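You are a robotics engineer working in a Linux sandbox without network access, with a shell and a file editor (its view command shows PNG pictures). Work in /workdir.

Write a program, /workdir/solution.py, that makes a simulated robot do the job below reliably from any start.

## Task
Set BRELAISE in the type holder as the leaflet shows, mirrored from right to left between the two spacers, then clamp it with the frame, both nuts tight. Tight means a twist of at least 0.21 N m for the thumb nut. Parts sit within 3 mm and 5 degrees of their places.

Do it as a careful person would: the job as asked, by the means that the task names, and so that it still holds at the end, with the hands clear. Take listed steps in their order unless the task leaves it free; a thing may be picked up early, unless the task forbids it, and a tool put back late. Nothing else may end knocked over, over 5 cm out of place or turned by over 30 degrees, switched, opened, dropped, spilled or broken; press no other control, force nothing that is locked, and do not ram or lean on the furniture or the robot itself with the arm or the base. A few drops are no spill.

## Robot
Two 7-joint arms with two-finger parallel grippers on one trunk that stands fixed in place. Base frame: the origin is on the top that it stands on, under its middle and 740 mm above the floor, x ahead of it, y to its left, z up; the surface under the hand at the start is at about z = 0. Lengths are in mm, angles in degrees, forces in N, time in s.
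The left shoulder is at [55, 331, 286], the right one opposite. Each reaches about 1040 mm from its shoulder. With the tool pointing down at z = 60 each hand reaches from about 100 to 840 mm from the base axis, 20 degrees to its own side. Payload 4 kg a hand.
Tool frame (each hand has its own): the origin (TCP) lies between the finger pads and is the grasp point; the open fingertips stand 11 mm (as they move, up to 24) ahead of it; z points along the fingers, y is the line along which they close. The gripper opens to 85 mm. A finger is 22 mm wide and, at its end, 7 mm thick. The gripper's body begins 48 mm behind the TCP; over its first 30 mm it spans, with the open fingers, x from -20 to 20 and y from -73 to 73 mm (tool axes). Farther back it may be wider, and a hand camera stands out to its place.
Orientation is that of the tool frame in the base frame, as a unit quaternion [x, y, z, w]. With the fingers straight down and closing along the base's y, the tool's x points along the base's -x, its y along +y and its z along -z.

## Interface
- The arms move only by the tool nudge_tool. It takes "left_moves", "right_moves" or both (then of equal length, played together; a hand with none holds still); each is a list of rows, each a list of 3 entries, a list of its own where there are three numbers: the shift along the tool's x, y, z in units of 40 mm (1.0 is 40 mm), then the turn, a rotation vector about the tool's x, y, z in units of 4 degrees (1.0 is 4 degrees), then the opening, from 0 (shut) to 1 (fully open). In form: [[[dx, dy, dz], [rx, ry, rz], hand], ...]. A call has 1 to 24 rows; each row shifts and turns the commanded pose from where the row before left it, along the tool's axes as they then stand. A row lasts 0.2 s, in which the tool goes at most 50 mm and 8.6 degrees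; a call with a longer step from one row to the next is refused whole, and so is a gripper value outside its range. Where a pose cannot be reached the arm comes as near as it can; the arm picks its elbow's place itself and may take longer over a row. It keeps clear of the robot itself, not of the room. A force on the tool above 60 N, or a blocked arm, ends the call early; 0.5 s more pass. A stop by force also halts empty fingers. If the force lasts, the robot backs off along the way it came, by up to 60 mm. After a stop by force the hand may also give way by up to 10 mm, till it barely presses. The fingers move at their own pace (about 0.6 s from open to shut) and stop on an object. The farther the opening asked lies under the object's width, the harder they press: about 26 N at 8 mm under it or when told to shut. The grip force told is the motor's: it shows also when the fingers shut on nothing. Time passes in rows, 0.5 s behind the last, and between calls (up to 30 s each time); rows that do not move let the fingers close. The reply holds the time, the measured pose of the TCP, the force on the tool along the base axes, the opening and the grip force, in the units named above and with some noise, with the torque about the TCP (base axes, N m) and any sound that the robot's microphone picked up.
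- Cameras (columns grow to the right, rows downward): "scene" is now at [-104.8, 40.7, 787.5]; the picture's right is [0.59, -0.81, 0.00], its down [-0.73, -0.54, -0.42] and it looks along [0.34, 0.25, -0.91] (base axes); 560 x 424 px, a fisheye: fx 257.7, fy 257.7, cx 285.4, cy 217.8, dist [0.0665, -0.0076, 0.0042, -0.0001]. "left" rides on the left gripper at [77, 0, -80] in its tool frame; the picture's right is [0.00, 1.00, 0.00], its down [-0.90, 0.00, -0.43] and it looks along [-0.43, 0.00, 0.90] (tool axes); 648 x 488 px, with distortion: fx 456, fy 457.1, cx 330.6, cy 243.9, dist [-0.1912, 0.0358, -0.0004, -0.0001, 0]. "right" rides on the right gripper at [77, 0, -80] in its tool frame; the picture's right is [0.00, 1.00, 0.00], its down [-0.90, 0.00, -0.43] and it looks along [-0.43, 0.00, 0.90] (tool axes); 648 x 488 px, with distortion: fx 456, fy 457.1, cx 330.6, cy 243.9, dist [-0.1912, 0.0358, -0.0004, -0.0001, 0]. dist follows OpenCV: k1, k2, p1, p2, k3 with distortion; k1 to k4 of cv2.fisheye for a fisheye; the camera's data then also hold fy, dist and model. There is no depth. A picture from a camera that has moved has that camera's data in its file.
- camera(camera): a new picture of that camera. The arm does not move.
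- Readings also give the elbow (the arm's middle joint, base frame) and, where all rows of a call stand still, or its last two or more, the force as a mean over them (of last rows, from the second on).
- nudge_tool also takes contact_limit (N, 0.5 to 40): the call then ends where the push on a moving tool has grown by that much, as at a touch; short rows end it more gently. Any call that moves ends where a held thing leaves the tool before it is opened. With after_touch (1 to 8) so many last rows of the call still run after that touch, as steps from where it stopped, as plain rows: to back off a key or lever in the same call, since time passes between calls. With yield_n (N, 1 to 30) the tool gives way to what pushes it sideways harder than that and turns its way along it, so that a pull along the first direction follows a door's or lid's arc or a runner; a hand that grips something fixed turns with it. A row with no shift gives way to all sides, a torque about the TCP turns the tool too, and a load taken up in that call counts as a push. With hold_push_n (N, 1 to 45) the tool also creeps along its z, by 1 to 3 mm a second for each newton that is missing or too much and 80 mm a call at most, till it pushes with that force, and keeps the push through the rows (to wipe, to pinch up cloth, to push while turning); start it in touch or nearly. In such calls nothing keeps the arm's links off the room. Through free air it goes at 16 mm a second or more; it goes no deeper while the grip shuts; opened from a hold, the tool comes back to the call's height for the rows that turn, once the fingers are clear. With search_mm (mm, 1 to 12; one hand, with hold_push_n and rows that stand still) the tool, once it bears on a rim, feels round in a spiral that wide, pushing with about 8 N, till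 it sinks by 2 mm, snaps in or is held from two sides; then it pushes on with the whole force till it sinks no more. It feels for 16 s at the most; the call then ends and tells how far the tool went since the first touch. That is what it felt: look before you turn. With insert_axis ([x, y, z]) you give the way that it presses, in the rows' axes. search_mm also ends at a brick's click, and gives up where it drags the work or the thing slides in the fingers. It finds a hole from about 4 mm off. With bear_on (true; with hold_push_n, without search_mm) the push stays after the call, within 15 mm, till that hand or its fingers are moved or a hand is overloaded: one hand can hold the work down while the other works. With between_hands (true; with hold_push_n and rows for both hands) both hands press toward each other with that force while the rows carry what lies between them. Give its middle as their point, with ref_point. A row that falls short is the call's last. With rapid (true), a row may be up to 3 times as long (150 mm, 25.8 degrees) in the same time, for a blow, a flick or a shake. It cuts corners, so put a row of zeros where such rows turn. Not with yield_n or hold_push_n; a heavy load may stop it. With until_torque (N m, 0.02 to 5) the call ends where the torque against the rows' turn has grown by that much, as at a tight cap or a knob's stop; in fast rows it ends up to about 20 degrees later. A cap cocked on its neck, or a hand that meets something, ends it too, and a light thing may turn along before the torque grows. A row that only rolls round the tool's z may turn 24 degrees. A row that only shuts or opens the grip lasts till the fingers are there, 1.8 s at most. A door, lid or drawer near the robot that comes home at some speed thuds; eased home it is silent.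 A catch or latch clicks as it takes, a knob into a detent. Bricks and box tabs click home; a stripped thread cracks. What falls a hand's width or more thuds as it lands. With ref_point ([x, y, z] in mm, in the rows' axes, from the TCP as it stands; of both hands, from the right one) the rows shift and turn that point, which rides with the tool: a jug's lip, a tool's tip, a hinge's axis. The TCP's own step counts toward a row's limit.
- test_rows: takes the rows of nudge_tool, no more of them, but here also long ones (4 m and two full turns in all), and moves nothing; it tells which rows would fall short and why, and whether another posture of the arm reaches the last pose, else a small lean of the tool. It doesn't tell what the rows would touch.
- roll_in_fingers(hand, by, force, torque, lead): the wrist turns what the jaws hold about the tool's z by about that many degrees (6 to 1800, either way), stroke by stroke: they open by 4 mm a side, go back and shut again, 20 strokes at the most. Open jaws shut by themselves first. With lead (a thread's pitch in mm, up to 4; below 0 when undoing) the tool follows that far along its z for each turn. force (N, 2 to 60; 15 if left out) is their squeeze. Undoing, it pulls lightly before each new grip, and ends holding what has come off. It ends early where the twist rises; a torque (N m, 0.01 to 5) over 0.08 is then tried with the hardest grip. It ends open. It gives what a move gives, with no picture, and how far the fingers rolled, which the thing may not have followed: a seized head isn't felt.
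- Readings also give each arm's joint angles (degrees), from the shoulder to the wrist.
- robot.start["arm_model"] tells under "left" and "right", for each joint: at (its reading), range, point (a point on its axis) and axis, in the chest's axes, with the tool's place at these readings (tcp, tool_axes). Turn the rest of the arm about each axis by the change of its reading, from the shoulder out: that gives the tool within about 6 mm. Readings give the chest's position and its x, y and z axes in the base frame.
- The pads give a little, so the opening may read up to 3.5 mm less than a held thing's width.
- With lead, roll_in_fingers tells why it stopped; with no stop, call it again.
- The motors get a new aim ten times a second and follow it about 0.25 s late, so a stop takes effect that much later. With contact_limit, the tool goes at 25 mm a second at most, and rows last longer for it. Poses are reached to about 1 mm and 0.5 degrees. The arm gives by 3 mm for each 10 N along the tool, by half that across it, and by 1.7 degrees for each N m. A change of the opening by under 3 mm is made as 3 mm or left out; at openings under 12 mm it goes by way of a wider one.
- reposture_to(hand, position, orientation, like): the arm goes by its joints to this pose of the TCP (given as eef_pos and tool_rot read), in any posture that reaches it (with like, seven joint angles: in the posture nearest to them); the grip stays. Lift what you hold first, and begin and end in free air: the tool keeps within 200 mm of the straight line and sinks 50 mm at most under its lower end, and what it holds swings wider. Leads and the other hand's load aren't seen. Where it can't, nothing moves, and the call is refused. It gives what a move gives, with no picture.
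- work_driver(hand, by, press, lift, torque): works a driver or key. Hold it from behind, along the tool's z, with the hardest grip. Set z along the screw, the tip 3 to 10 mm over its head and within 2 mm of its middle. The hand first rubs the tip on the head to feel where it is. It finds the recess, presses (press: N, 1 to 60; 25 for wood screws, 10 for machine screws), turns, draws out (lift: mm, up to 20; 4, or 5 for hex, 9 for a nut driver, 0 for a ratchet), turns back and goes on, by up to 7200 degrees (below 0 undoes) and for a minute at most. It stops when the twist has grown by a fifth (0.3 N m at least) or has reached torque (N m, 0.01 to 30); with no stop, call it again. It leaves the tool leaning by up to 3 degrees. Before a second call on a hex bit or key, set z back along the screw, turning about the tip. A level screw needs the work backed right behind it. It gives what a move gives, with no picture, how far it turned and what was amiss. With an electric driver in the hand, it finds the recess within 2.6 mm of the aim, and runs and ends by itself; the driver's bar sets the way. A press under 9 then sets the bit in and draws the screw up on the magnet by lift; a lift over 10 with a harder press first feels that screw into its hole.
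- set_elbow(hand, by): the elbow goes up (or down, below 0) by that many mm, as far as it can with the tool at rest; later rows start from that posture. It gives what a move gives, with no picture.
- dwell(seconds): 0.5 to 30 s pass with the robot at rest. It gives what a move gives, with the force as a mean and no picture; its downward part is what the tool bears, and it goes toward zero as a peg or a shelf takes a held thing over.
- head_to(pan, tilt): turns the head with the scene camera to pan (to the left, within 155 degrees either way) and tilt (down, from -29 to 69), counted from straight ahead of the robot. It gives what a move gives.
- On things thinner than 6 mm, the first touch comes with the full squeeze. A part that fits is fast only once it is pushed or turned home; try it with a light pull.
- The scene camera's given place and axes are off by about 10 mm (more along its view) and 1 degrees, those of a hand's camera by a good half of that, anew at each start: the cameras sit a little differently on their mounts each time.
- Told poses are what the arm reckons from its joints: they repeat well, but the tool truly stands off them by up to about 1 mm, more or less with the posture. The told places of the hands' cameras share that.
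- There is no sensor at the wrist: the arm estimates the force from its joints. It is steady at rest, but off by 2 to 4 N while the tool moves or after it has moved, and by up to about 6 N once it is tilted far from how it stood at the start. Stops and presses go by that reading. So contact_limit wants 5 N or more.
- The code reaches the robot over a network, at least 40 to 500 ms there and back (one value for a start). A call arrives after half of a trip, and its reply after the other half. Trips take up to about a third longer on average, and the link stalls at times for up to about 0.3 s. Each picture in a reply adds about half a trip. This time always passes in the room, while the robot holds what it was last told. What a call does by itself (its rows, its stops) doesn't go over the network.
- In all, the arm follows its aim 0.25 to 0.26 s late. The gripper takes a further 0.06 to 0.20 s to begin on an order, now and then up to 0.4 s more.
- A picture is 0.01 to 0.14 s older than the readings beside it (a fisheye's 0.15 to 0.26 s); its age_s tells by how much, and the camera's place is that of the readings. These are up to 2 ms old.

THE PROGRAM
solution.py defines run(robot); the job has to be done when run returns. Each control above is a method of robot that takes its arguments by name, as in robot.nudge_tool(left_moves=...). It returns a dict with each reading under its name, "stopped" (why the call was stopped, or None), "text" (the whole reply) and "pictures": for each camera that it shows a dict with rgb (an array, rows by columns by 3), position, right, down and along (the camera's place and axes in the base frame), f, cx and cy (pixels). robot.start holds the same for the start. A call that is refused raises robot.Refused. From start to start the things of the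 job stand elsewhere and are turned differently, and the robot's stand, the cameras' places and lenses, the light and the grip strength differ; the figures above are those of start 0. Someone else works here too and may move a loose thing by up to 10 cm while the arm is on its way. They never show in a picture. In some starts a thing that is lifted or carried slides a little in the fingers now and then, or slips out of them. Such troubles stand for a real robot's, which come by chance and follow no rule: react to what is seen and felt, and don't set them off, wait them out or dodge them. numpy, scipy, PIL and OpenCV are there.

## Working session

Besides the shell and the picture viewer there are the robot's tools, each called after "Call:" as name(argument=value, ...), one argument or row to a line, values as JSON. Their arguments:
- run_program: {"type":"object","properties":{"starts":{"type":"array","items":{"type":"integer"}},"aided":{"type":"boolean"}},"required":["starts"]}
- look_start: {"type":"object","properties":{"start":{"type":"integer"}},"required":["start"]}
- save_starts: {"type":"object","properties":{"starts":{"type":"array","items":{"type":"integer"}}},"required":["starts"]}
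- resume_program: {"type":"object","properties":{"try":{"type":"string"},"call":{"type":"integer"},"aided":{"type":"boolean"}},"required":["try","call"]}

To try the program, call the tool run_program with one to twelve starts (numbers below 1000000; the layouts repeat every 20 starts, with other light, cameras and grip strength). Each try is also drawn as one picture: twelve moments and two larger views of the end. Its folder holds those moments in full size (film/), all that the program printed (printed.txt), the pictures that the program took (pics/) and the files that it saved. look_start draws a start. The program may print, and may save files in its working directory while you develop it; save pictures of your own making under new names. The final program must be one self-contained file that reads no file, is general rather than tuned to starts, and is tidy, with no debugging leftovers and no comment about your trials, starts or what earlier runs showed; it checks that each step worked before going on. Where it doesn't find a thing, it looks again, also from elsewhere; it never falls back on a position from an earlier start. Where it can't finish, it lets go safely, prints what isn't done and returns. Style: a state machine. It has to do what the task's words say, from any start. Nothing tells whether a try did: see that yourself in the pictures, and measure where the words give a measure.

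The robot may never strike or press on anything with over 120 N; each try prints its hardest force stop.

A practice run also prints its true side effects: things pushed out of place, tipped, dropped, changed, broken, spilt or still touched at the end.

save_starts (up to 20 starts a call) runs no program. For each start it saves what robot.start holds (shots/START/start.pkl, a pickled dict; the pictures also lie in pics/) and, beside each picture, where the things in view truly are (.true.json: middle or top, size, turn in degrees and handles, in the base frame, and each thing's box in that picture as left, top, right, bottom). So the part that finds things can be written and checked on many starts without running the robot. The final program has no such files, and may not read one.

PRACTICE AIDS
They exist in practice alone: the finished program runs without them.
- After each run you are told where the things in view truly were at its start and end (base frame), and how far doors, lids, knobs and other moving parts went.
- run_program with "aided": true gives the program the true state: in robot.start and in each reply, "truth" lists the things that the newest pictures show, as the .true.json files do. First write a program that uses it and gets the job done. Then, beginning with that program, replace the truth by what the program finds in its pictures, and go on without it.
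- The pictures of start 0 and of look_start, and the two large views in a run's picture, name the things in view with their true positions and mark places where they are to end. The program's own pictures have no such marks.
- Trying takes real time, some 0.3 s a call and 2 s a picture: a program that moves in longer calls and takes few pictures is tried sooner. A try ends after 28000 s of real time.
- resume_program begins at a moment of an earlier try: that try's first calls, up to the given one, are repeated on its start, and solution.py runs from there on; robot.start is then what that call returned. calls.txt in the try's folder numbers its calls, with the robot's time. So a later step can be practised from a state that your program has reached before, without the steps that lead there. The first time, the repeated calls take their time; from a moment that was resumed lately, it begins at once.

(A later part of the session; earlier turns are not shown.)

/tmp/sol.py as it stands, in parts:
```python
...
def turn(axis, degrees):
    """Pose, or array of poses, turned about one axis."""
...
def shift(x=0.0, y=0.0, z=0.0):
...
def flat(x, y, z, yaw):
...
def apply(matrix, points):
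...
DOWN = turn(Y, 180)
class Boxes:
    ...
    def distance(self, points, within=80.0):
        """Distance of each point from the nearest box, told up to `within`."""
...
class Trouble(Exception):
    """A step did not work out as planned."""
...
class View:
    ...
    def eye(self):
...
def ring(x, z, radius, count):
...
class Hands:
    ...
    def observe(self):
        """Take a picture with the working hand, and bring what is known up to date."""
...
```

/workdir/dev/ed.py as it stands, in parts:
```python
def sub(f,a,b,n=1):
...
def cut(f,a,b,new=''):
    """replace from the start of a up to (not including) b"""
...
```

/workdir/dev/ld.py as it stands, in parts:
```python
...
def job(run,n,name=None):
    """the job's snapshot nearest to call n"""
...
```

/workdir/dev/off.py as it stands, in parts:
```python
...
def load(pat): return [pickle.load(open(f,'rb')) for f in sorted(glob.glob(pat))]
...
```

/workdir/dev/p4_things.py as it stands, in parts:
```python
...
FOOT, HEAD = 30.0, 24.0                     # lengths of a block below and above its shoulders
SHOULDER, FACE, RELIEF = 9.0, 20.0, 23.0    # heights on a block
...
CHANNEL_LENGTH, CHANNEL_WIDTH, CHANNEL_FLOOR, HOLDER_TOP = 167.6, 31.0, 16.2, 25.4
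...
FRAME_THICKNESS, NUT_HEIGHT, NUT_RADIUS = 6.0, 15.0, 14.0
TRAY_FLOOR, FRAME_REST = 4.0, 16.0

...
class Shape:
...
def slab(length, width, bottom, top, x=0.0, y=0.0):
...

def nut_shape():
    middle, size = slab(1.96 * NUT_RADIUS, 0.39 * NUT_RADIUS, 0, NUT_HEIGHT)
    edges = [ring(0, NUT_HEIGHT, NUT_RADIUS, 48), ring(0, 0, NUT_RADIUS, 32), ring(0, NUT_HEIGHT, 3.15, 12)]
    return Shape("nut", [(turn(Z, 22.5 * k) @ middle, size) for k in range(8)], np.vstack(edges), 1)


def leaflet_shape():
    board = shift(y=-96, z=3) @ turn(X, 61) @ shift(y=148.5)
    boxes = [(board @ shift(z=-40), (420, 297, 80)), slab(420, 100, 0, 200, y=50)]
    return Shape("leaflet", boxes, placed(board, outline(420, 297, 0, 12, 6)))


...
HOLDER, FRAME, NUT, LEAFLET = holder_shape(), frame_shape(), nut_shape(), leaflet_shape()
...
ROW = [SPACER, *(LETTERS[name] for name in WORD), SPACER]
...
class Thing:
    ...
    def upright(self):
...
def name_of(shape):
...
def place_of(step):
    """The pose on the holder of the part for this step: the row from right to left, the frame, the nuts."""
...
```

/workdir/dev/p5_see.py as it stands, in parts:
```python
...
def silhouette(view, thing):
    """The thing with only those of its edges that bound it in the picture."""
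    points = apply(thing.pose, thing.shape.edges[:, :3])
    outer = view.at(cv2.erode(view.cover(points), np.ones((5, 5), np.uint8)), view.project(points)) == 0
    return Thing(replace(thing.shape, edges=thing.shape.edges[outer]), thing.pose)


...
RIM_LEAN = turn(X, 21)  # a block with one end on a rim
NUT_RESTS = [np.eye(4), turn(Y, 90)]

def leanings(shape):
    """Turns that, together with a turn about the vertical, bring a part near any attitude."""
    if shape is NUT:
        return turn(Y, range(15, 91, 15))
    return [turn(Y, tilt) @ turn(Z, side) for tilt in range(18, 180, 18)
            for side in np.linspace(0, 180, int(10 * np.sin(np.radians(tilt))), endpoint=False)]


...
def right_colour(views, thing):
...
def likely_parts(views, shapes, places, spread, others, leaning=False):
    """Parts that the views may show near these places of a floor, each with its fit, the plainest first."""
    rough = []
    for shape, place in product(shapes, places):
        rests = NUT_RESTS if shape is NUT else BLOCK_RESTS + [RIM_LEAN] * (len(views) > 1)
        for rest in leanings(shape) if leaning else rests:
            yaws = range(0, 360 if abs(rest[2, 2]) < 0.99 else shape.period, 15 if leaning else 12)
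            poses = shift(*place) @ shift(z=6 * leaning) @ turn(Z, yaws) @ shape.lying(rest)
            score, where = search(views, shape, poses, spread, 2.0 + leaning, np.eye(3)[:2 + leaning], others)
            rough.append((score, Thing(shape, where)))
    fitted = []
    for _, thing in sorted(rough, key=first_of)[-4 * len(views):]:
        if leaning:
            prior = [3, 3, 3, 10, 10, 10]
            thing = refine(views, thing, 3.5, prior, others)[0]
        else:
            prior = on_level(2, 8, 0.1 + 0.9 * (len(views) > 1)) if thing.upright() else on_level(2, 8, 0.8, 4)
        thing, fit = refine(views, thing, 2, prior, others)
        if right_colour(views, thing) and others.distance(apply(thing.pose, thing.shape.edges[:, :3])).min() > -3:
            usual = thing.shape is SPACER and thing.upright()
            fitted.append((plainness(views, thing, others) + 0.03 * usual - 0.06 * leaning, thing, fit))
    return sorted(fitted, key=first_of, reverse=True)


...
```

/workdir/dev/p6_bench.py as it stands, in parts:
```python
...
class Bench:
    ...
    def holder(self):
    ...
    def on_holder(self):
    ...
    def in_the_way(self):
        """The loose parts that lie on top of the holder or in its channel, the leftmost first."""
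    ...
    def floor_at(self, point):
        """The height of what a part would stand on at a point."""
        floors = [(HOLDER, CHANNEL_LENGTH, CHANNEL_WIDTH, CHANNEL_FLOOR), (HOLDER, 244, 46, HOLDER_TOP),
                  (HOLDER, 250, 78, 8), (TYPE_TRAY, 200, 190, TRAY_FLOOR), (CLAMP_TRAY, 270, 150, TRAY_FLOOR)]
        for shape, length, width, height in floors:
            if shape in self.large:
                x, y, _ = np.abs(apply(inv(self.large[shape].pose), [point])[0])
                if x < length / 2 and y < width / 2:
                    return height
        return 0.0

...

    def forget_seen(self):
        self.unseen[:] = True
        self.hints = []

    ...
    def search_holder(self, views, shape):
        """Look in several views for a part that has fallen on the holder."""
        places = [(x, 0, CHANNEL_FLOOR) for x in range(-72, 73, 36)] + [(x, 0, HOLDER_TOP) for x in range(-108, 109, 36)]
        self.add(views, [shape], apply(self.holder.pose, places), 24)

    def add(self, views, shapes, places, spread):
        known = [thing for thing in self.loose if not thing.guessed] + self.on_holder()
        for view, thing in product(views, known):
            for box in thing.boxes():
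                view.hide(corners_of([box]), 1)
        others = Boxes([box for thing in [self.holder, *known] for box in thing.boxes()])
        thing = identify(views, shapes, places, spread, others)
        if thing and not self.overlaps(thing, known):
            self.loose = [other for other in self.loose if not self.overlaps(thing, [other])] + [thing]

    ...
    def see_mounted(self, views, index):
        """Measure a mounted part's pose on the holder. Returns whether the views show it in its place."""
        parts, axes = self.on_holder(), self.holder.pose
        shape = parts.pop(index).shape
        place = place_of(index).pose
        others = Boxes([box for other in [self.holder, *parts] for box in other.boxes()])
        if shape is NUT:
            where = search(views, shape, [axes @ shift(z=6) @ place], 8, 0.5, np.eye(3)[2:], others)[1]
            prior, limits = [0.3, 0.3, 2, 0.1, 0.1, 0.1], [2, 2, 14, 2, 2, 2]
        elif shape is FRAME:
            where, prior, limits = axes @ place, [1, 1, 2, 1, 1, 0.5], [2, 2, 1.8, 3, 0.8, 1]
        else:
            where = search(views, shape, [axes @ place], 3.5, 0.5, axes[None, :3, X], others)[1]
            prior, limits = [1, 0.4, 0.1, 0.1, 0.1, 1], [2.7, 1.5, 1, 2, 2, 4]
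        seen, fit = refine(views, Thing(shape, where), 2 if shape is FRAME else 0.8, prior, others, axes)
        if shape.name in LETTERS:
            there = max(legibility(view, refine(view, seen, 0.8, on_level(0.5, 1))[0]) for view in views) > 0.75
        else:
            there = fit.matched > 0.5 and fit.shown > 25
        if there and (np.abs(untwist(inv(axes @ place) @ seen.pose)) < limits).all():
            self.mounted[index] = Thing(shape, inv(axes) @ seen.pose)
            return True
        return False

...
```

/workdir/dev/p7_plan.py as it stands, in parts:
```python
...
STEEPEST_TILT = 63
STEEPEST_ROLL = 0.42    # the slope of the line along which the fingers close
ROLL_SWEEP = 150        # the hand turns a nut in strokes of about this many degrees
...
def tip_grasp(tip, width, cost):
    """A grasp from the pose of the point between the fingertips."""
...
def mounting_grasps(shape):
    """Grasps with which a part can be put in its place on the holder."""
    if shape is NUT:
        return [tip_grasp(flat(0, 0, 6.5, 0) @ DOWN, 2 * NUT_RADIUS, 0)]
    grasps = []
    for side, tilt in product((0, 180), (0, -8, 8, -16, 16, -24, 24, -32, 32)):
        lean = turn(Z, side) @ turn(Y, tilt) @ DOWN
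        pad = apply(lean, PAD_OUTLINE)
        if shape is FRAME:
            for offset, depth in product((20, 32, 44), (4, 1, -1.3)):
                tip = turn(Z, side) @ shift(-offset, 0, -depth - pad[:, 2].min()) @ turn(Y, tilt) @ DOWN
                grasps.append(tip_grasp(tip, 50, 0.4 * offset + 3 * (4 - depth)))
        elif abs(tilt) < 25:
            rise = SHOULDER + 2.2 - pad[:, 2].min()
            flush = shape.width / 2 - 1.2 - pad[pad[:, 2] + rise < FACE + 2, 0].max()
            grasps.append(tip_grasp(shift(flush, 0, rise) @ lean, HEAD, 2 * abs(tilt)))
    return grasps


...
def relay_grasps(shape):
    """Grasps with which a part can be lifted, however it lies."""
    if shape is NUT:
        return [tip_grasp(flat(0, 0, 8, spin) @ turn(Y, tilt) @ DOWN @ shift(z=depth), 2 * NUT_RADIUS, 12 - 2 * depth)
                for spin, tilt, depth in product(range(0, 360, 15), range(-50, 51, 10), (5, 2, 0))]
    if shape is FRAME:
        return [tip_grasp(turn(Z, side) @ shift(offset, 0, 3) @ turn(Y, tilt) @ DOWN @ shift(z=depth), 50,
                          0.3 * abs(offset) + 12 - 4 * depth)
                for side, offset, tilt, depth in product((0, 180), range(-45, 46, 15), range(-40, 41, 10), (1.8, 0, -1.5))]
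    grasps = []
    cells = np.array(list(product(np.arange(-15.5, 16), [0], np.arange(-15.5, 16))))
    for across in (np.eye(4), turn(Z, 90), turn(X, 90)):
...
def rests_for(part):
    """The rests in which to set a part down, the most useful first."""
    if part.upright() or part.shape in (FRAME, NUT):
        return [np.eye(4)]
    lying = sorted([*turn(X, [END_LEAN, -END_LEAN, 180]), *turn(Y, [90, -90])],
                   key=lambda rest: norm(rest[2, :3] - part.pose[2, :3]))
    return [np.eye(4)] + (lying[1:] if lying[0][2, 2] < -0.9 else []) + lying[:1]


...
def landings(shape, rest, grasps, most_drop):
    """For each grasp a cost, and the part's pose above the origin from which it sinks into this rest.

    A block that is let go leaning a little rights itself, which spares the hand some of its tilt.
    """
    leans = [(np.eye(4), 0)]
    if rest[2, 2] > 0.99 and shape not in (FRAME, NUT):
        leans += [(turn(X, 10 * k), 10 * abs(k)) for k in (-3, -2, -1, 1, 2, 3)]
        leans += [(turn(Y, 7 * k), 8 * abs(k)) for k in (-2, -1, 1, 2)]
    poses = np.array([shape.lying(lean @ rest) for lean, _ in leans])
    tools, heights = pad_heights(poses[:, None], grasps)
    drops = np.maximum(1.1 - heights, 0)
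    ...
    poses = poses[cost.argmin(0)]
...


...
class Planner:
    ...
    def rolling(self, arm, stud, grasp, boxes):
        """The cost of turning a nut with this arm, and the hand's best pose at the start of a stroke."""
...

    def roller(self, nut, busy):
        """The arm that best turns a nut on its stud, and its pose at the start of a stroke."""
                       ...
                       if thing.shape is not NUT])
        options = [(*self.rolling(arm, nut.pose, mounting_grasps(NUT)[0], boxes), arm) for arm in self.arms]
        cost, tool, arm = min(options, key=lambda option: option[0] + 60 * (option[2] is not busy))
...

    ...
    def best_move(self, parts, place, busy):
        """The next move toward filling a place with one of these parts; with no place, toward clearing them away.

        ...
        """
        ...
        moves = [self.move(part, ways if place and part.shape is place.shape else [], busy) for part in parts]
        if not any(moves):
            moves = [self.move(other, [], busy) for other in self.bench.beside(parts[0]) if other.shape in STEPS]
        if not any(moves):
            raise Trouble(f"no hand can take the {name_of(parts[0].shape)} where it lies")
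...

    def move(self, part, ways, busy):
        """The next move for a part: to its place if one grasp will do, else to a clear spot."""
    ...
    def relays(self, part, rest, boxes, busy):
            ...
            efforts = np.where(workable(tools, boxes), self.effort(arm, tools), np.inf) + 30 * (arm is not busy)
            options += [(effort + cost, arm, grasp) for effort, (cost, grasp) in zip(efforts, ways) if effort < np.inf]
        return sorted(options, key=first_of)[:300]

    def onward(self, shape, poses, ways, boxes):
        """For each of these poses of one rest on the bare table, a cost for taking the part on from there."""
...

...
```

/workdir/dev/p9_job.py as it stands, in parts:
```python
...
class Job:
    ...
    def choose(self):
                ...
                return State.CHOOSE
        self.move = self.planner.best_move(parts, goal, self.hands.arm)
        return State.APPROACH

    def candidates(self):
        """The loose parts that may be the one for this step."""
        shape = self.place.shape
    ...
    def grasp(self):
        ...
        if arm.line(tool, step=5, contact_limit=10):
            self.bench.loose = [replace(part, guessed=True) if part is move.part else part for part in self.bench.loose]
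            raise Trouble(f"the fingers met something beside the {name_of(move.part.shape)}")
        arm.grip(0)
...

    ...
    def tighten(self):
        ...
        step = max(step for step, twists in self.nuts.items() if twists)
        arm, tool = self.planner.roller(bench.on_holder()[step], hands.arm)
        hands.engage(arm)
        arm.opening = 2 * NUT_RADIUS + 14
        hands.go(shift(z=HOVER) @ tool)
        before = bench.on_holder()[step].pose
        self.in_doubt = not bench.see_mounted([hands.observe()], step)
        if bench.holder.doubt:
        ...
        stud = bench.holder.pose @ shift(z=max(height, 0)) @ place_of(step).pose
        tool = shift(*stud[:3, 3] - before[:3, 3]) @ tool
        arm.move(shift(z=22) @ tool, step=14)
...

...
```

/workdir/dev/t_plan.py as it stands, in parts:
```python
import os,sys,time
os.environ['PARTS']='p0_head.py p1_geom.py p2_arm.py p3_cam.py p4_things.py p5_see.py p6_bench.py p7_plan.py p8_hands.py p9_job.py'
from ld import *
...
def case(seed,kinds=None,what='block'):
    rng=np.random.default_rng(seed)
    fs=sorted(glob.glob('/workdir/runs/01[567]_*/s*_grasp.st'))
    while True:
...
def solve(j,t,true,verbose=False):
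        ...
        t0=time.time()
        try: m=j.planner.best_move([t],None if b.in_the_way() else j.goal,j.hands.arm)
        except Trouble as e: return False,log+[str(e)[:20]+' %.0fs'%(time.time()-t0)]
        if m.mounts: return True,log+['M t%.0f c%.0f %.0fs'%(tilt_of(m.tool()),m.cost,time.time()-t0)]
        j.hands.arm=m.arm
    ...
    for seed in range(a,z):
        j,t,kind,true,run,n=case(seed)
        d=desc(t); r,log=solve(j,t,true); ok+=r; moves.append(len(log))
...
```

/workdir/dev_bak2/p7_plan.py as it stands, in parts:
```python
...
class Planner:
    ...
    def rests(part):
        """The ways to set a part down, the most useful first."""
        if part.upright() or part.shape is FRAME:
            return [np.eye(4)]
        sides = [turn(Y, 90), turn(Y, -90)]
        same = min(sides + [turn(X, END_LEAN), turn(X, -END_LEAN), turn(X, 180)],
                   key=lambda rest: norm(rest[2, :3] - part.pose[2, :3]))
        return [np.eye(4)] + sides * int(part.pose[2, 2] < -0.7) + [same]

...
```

View /tmp/a.png

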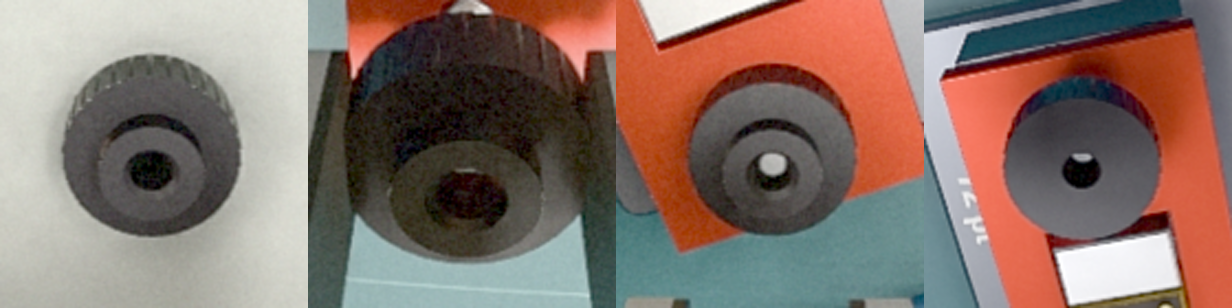

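```bash
cd /workdir/dev; python - <<'E'
from ed import *
cut('p4_things.py','def nut_shape():','def leaflet_shape','''def nut_shape():
    """A knurled disc on a narrower collar."""
    slats = [slab(1.96 * radius, 0.39 * radius, bottom, NUT_HEIGHT)
             for radius, bottom in ((NUT_RADIUS, COLLAR_HEIGHT), (COLLAR_RADIUS, 0))]
    edges = [ring(0, NUT_HEIGHT, NUT_RADIUS, 48), ring(0, COLLAR_HEIGHT, NUT_RADIUS, 48), ring(0, 0, COLLAR_RADIUS, 24)]
    edges += [ring(0, z, 3.15, 12) for z in (0, NUT_HEIGHT)]
    boxes = [(turn(Z, 22.5 * k) @ middle, size) for middle, size in slats for k in range(8)]
    return Shape("nut", boxes, np.vstack(edges), 1)


''')
sub('p4_things.py','TRAY_FLOOR, FRAME_REST =','COLLAR_HEIGHT, COLLAR_RADIUS = 5.0, 8.0\nTRAY_FLOOR, FRAME_REST =')
sub('p5_see.py','NUT_RESTS = [np.eye(4), turn(Y, 90)]','NUT_RESTS = [np.eye(4), turn(Y, 90), turn(Y, 180)]')
sub('p5_see.py','return turn(Y, range(15, 91, 15))','return turn(Y, range(15, 166, 15))')
sub('p5_see.py','''        if right_colour(views, thing) and others.distance(apply(thing.pose, thing.shape.edges[:, :3])).min() > -3:''','''        points = apply(thing.pose, thing.shape.edges[:, :3])
        if right_colour(views, thing) and np.minimum(others.distance(points), points[:, 2]).min() > -3:''')
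sub('p6_bench.py','''        for shape, length, width, height in floors:''','''        if len(self.mounted) > len(ROW):
            floors[:2] = [(HOLDER, CHANNEL_LENGTH, HEAD, CHANNEL_FLOOR + RELIEF),
                          (HOLDER, 244, 50, HOLDER_TOP + FRAME_THICKNESS)]
        for shape, length, width, height in floors:''')
cut('p6_bench.py','''        places = [(x, 0, CHANNEL_FLOOR) for''','''    def add(self''','''        places = {(x, 0, self.floor_at(apply(self.holder.pose, [(x, y, 0)])[0]))
                  for x, y in product(range(-108, 109, 36), (0, 20))}
        self.add(views, [shape], apply(self.holder.pose, sorted(places)), 24)

''')
sub('p6_bench.py','''[0.3, 0.3, 2, 0.1, 0.1, 0.1], [2, 2, 14, 2, 2, 2]''','''[0.3, 0.3, 2, 0.1, 0.1, 0.1], [2, 2, 7.5, 2, 2, 2]
            place = shift(z=5) @ place''')
sub('p6_bench.py','''    def forget_seen(self):''','''    def mistrust(self, parts):
        """Have these parts studied anew before anything is done with them."""
        for part in parts:
            part.guessed = True

    def forget_seen(self):''')
sub('p9_job.py','''            self.bench.loose = [replace(part, guessed=True) if part is move.part else part for part in self.bench.loose]
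''','''            self.bench.mistrust([move.part])
''')
sub('p9_job.py','''        self.move = self.planner.best_move(parts, goal, self.hands.arm)
''','''        self.move = self.planner.best_move(parts, goal, self.hands.arm)
        if not self.move:
            bench.mistrust(parts)
            raise Trouble(f"no hand can take the {name_of(parts[0].shape)} where it lies")
''')
sub('p7_plan.py','''        if not any(moves):
            raise Trouble(f"no hand can take the {name_of(parts[0].shape)} where it lies")
        return min(filter(None, moves), key=lambda move: move.cost)''','''        return min(filter(None, moves), key=lambda move: move.cost, default=None)''')
cut('p7_plan.py','''            options += [(effort + cost, arm, grasp) for effort''','''    def onward(''','''            options += sorted(((effort + cost, arm, grasp) for effort, (cost, grasp) in zip(efforts, ways)
                               if effort < np.inf), key=first_of)[:200]
        return sorted(options, key=first_of)

''')
sub('p7_plan.py','STEEPEST_ROLL = 0.42 ','STEEPEST_ROLL = 0.62 ')
cut('p7_plan.py','''        return [tip_grasp(flat(0, 0, 8, spin)''','''    if shape is FRAME:
        return [tip_grasp(turn(Z, side) @ shift(offset, 0, 3)''','''        return [tip_grasp(flat(0, 0, 10, spin) @ turn(Y, tilt) @ DOWN @ shift(offset, 0, depth), 2 * NUT_RADIUS,
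                          14 - 2 * depth + abs(offset))
                for spin, tilt, offset, depth in product(range(0, 360, 15), range(-180, 180, 10), (0, -5, 5), (6, 3.5, 1))]
''')
cut('p7_plan.py','''    if part.upright() or part.shape in (FRAME, NUT):''','''    lying = sorted(''','''    if part.upright() or part.shape is FRAME:
        return [np.eye(4)]
    if part.shape is NUT:
        return [np.eye(4), turn(X, 180)]
''')
sub('p7_plan.py','''    if rest[2, 2] > 0.99 and shape not in (FRAME, NUT):
''','''    if rest[2, 2] > 0.99 and shape is NUT:
        leans += [(turn(Y, lean) @ turn(Z, spin), 1.1 * lean) for lean in (25, 45, 60) for spin in range(0, 360, 15)]
    elif rest[2, 2] > 0.99 and shape is not FRAME:
''')
sub('p7_plan.py','A block that is let go leaning','A part that is let go leaning')
sub('p9_job.py','''        arm, tool = self.planner.roller(bench.on_holder()[step], hands.arm)
''','''        seat = bench.holder.pose @ place_of(step).pose
        arm, tool = self.planner.roller(seat, hands.arm)
''')
cut('p9_job.py','''        before = bench.on_holder()[step].pose
''','''        self.in_doubt = not bench.see_mounted([hands.observe()], step)''')
sub('p9_job.py','stud[:3, 3] - before[:3, 3]','stud[:3, 3] - seat[:3, 3]')
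sub('p7_plan.py','def roller(self, nut, busy):','def roller(self, seat, busy):')
sub('p7_plan.py','self.rolling(arm, nut.pose, mounting','self.rolling(arm, seat, mounting')
sub('twist.py','roller(bench.on_holder()[step],','roller(bench.on_holder()[step].pose,')
sub('t_plan.py',"        except Trouble as e: return","        except Trouble as e: return")
sub('t_plan.py',"        if m.mounts: return True","        if not m: return False,log+['no hand %.0fs'%(time.time()-t0)]\n        if m.mounts: return True")
sub('t_plan.py',"None if b.in_the_way() else","None if b.in_the_way() and j.step<11 else")
sub('t_plan.py',"'/workdir/runs/01[567]_*","'/workdir/runs/01[5678]_*")
sub('t_plan.py',"j,t,kind,true,run,n=case(seed)","j,t,kind,true,run,n=case(seed,*((['side','down','up'],'nut') if 'nut' in sys.argv else ()))")
E
python - <<'E'
from t_plan import *
for run,n in (('018_start0',162),('018_start10',176)):
    j=job(run,n,'choose'); j.planner.failed=[]; t=(j.bench.in_the_way() or j.candidates())[0]; print(run,solve(j,t,j.place.shape))
for f in sorted(glob.glob('../runs/018_start4/p0[5-6]*.pkl'))[::-1]:
    T=[(q['centre'],q['tilt']) for q in pickle.load(open(f,'rb'))['truth'] if 'nut' in q['name'] and q['centre'][2]<36]
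    if T: print(f[-16:],T); break
E
./sm.sh 018_start4 400 | tail -3 | cut -c1-400; python t_plan.py 0 12 -v nut | cut -c1-230
```

```text
018_start0 (True, ['l w24 a34 o13 t36>36 lean0 z0.0 ->0 c232 1s', 'M t0 c30 0s'])
018_start10 (True, ['l w24 a34 o9 t27>0 lean0 z0.0 ->0 c157 1s', 'M t0 c8 0s'])
4/p0541_left.pkl [([298.0, -89.0, 8.0], 180)]
[l nut [340.04-60.71,2.53] M t5c3] !! the left hand was stopped: stopped in row 5 (left hand): the held thing left the tool; the commanded pose is now the measured one RECOVER@607 INSPECT@612 {nut [ 0.4 -0.3 -0.5 0. -0. 0. ]}  identify 12 [ 182. -130. 22.] -> None TRUE [('letter l', [182.0, -138.0, 28.0], 0)] 2s STUDY@618  identify 1 [329. -56. 0.] -> nut0 [336 -58 2] tilt 4 TRUE [('thumb nu', [34
[l nut [336.47-57.71,2.34] M t4c3] START_NUT@632 !! INJECT drop !! the left hand was stopped: injected drop RECOVER@634 INSPECT@637 {nut [ 0.4 -0.1 -0.3 0. 0. 0. ]}  identify 12 [ 183. -129. 22.] -> None TRUE [('letter l', [182.0, -138.0, 28.0], 0)] 2s SEARCH@644 SEARCH@647 SEARCH@647 SEARCH@649 STUDY@649  identify 1 [292. -1. 0.] -> None TRUE [] 1s SEARCH@655 STUDY@655  identify 1 [ 249. -105. 0.

0 5_start3 392 side nut nut0[391 -14 14]t90 y19 True r w28 a2 o13 t10>35 lean45 z0.0 ->0 c192 1s | M t0 c0 0s
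1 8_start18 377 down nut nut0[309 -29 8]t180 y-170 False l w28 a12 o13 t0>0 lean180 z0.0 ->180 c112 0s | l w28 a12 o13 t0>0 lean180 z0.0 ->180 c112 0s | l w28 a12 o13 t0>0 lean180 z0.0 ->180 c112 1s | l w28 a12 o13 t0>0 lean180 z0
2 8_start14 451 up nut nut0[374 -206 8]t0 y-123 True M t0 c4 0s
3 8_start18 377 down nut nut0[311 -44 8]t180 y-122 False l w28 a12 o13 t0>0 lean180 z0.0 ->180 c112 0s | l w28 a12 o13 t0>0 lean180 z0.0 ->180 c112 0s | l w28 a12 o13 t0>0 lean180 z0.0 ->180 c112 1s | l w28 a12 o13 t0>0 lean180 z0
4 8_start19 374 down nut nut0[390 13 8]t180 y169 False r w28 a12 o13 t0>0 lean180 z0.0 ->180 c112 0s | r w28 a12 o13 t0>0 lean180 z0.0 ->180 c112 0s | r w28 a12 o13 t0>0 lean180 z0.0 ->180 c112 0s | r w28 a12 o13 t0>0 lean180 z0.0
5 5_start13 373 up nut nut0[251 -162 12]t0 y147 True M t0 c16 0s
6 8_start16 461 side nut nut0[300 -418 18]t90 y17 True r w28 a2 o13 t20>25 lean45 z0.0 ->0 c187 0s | M t0 c4 0s
7 8_start19 374 down nut nut0[365 32 8]t180 y-178 False r w28 a12 o13 t0>0 lean180 z0.0 ->180 c112 0s | r w28 a12 o13 t0>0 lean180 z0.0 ->180 c112 0s | r w28 a12 o13 t0>0 lean180 z0.0 ->180 c112 0s | r w28 a12 o13 t0>0 lean180 z0.
8 8_start18 377 side nut nut0[267 -74 14]t90 y87 True l w28 a2 o13 t40>25 lean25 z0.0 ->0 c189 0s | M t0 c6 0s
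9 8_start18 377 up nut nut0[289 -28 8]t0 y-30 True M t0 c6 0s
10 8_start12 383 up nut nut0[248 -104 12]t0 y-62 True M t0 c12 0s
11 6_start13 277 down nut nut0[274 -278 12]t180 y44 False l w28 a12 o13 t0>0 lean180 z0.0 ->180 c112 1s | l w28 a12 o13 t0>0 lean180 z0.0 ->180 c112 0s | l w28 a12 o13 t0>0 lean180 z0.0 ->180 c112 0s | l w28 a12 o13 t0>0 lean180 z
ok 7 of 12 [0 4 3 0 0 0 0 5]
```

```bash
cd /workdir/dev; ls -la; wc -l p*.py; cat build.sh; cat t_plan.py
```

```text
total 276
drwxr-xr-x  2 agent agent  4096 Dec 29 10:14 .
drwxr-xr-x 10 agent agent  4096 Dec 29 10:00 ..
-rw-r--r--  1 agent agent  2972 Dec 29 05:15 base0.py
-rwxr-xr-x  1 agent agent   366 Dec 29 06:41 build.sh
-rw-r--r--  1 agent agent  1443 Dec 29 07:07 dbg.py
-rw-r--r--  1 agent agent  4304 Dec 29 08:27 dbg2.py
-rw-r--r--  1 agent agent   402 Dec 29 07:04 ed.py
-rw-r--r--  1 agent agent  1297 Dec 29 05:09 exp1.py
-rw-r--r--  1 agent agent  1512 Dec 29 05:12 exp2.py
-rw-r--r--  1 agent agent  2094 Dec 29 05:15 exp3.py
-rw-r--r--  1 agent agent  2059 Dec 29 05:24 exp4.py
-rw-r--r--  1 agent agent  2145 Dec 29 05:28 exp5.py
-rw-r--r--  1 agent agent  2826 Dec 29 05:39 exp6.py
-rw-r--r--  1 agent agent  2415 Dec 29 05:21 geofit.py
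-rw-r--r--  1 agent agent  1148 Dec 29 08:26 held_stats.py
-rw-r--r--  1 agent agent   818 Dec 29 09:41 idstat.py
-rw-r--r--  1 agent agent  1117 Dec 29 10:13 inject.py
-rw-r--r--  1 agent agent  1744 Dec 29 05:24 kin0.py
-rw-r--r--  1 agent agent  5709 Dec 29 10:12 ld.py
-rwxr-xr-x  1 agent agent   307 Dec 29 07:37 lg.sh
-rw-r--r--  1 agent agent  2258 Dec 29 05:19 off.py
-rw-r--r--  1 agent agent   465 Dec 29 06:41 p0_head.py
-rw-r--r--  1 agent agent  3661 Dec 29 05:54 p1_geom.py
-rw-r--r--  1 agent agent 13840 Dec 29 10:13 p2_arm.py
-rw-r--r--  1 agent agent 15577 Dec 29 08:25 p3_cam.py
-rw-r--r--  1 agent agent  9107 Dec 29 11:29 p4_things.py
-rw-r--r--  1 agent agent 21857 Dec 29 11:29 p5_see.py
-rw-r--r--  1 agent agent 19759 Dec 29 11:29 p6_bench.py
-rw-r--r--  1 agent agent 18417 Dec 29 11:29 p7_plan.py
-rw-r--r--  1 agent agent 10513 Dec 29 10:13 p8_hands.py
-rw-r--r--  1 agent agent 17425 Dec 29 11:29 p9_job.py
-rwxr-xr-x  1 agent agent   546 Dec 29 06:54 resume.sh
-rwxr-xr-x  1 agent agent   489 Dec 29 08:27 sm.sh
-rw-r--r--  1 agent agent  1562 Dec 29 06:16 t4.py
-rw-r--r--  1 agent agent  2170 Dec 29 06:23 t7.py
-rw-r--r--  1 agent agent  1372 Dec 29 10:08 t_id.py
-rw-r--r--  1 agent agent  1225 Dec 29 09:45 t_odd.py
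-rw-r--r--  1 agent agent  3364 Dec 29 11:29 t_plan.py
-rwxr-xr-x  1 agent agent   779 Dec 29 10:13 tr.sh
-rw-r--r--  1 agent agent   919 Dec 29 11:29 twist.py
    15 p0_head.py
   113 p1_geom.py
   279 p2_arm.py
   306 p3_cam.py
   202 p4_things.py
   420 p5_see.py
   360 p6_bench.py
   343 p7_plan.py
   219 p8_hands.py
   382 p9_job.py
  2639 total
#!/bin/bash
# build.sh [dbg]
cd /workdir/dev
cat p0_head.py p1_geom.py p2_arm.py p3_cam.py p4_things.py p5_see.py p6_bench.py p7_plan.py p8_hands.py p9_job.py > /tmp/sol.py
if [ "$1" != "" ]; then cat dbg.py dbg2.py >> /tmp/sol.py; [ "$2" != "" ] && cat $2 >> /tmp/sol.py; fi
python -m py_compile /tmp/sol.py && cp /tmp/sol.py ../solution.py && wc -l ../solution.py
import os,sys,time
os.environ['PARTS']='p0_head.py p1_geom.py p2_arm.py p3_cam.py p4_things.py p5_see.py p6_bench.py p7_plan.py p8_hands.py p9_job.py'
from ld import *
import ld
RESTS={'side':turn(Y,90),'end':turn(X,105),'down':turn(X,180),'up':np.eye(4)}
def case(seed,kinds=None,what='block'):
    rng=np.random.default_rng(seed)
    fs=sorted(glob.glob('/workdir/runs/01[5678]_*/s*_grasp.st'))
    while True:
        f=fs[rng.integers(len(fs))]; run=f.split('/')[-2]; n=int(f.split('/')[-1][1:5])
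        try: j=job(run,n,'grasp')
        except Exception as e: continue
        if j.move.mounts and ((j.move.part.shape in ROW) if what=='block' else j.move.part.shape.name==what) and all(t.doubt<6 for t in j.bench.large.values() if t.shape is TYPE_TRAY): break
    b=j.bench; p=j.move.part; b.loose.remove(p); j.planner.failed=[]
    kind=rng.choice(kinds or ['side','side','end','end','down','up'])
    shape=p.shape
    if kind!='up' and shape.name in LETTERS: shape=min(UNREAD,key=lambda u:abs(u.width-shape.width))
    for _ in range(500):
        xy=p.middle()[:2]+rng.normal(0,18,2)
        if rng.random()<.25: xy+=(b.holder.middle()[:2]-xy)*rng.random()
        z=b.floor_at((*xy,0))
        t=Thing(shape,flat(*xy,z,rng.uniform(0,360))@shape.lying(RESTS[kind]@turn(Z,180*rng.integers(2))))
        pts=apply(shift(z=.6)@t.pose,t.shape.edges[:,:3])
        if b.screens().distance(pts).min()>0.3: break
    b.loose.append(t)
    return j,t,kind,p.shape,run,n
def solve(j,t,true,verbose=False):
    b=j.bench; log=[]
    for k in range(6):
        t0=time.time()
        try: m=j.planner.best_move([t],None if b.in_the_way() and j.step<11 else j.goal,j.hands.arm)
        except Trouble as e: return False,log+[str(e)[:20]+' %.0fs'%(time.time()-t0)]
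        if not m: return False,log+['no hand %.0fs'%(time.time()-t0)]
        if m.mounts: return True,log+['M t%.0f c%.0f %.0fs'%(tilt_of(m.tool()),m.cost,time.time()-t0)]
        j.hands.arm=m.arm
        if m.part is not t and not m.mounts and m.part in b.loose:
            b.loose.remove(m.part); b.loose.append(j.planner.stage(m.arm,m.part,m.grasp,[],rests_for(m.part))[1]); log.append('NB'); continue
        b.loose.remove(t)
        ways=j.planner.mountings(j.goal) if t.shape is j.place.shape else []
        up=Thing(t.shape,shift(z=40)@t.pose)
        plan=j.planner.stage(m.arm,up,m.grasp,ways,rests_for(up))
        if not plan: return False,log+['no stage']
        landing,t=plan
        log.append('%s w%.0f a%.0f o%.0f t%.0f>%.0f lean%.0f z%.1f ->%.0f c%.0f %.0fs'%(m.arm.name[0],m.grasp.width,m.grasp.cost,m.opening-m.grasp.width,tilt_of(m.tool()),tilt_of(landing@m.grasp.tool),np.degrees(np.arccos(np.clip(landing[2,2],-1,1))),apply(landing,t.shape.corners)[:,2].min(),np.degrees(np.arccos(np.clip(t.pose[2,2],-1,1))),m.cost,time.time()-t0))
        if t.upright(): t=Thing(true,t.pose)
        b.loose.append(t)
    return False,log+['loop']
if __name__=='__main__':
    a,z=map(int,sys.argv[1:3]); ok=0; moves=[]
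    for seed in range(a,z):
        j,t,kind,true,run,n=case(seed,*((['side','down','up'],'nut') if 'nut' in sys.argv else ()))
        d=desc(t); r,log=solve(j,t,true); ok+=r; moves.append(len(log))
        if not r or len(log)>3 or '-v' in sys.argv: print(seed,run[2:],n,kind,true.name,d,r,' | '.join(log),flush=True)
    print('ok',ok,'of',z-a,np.bincount(moves))
```

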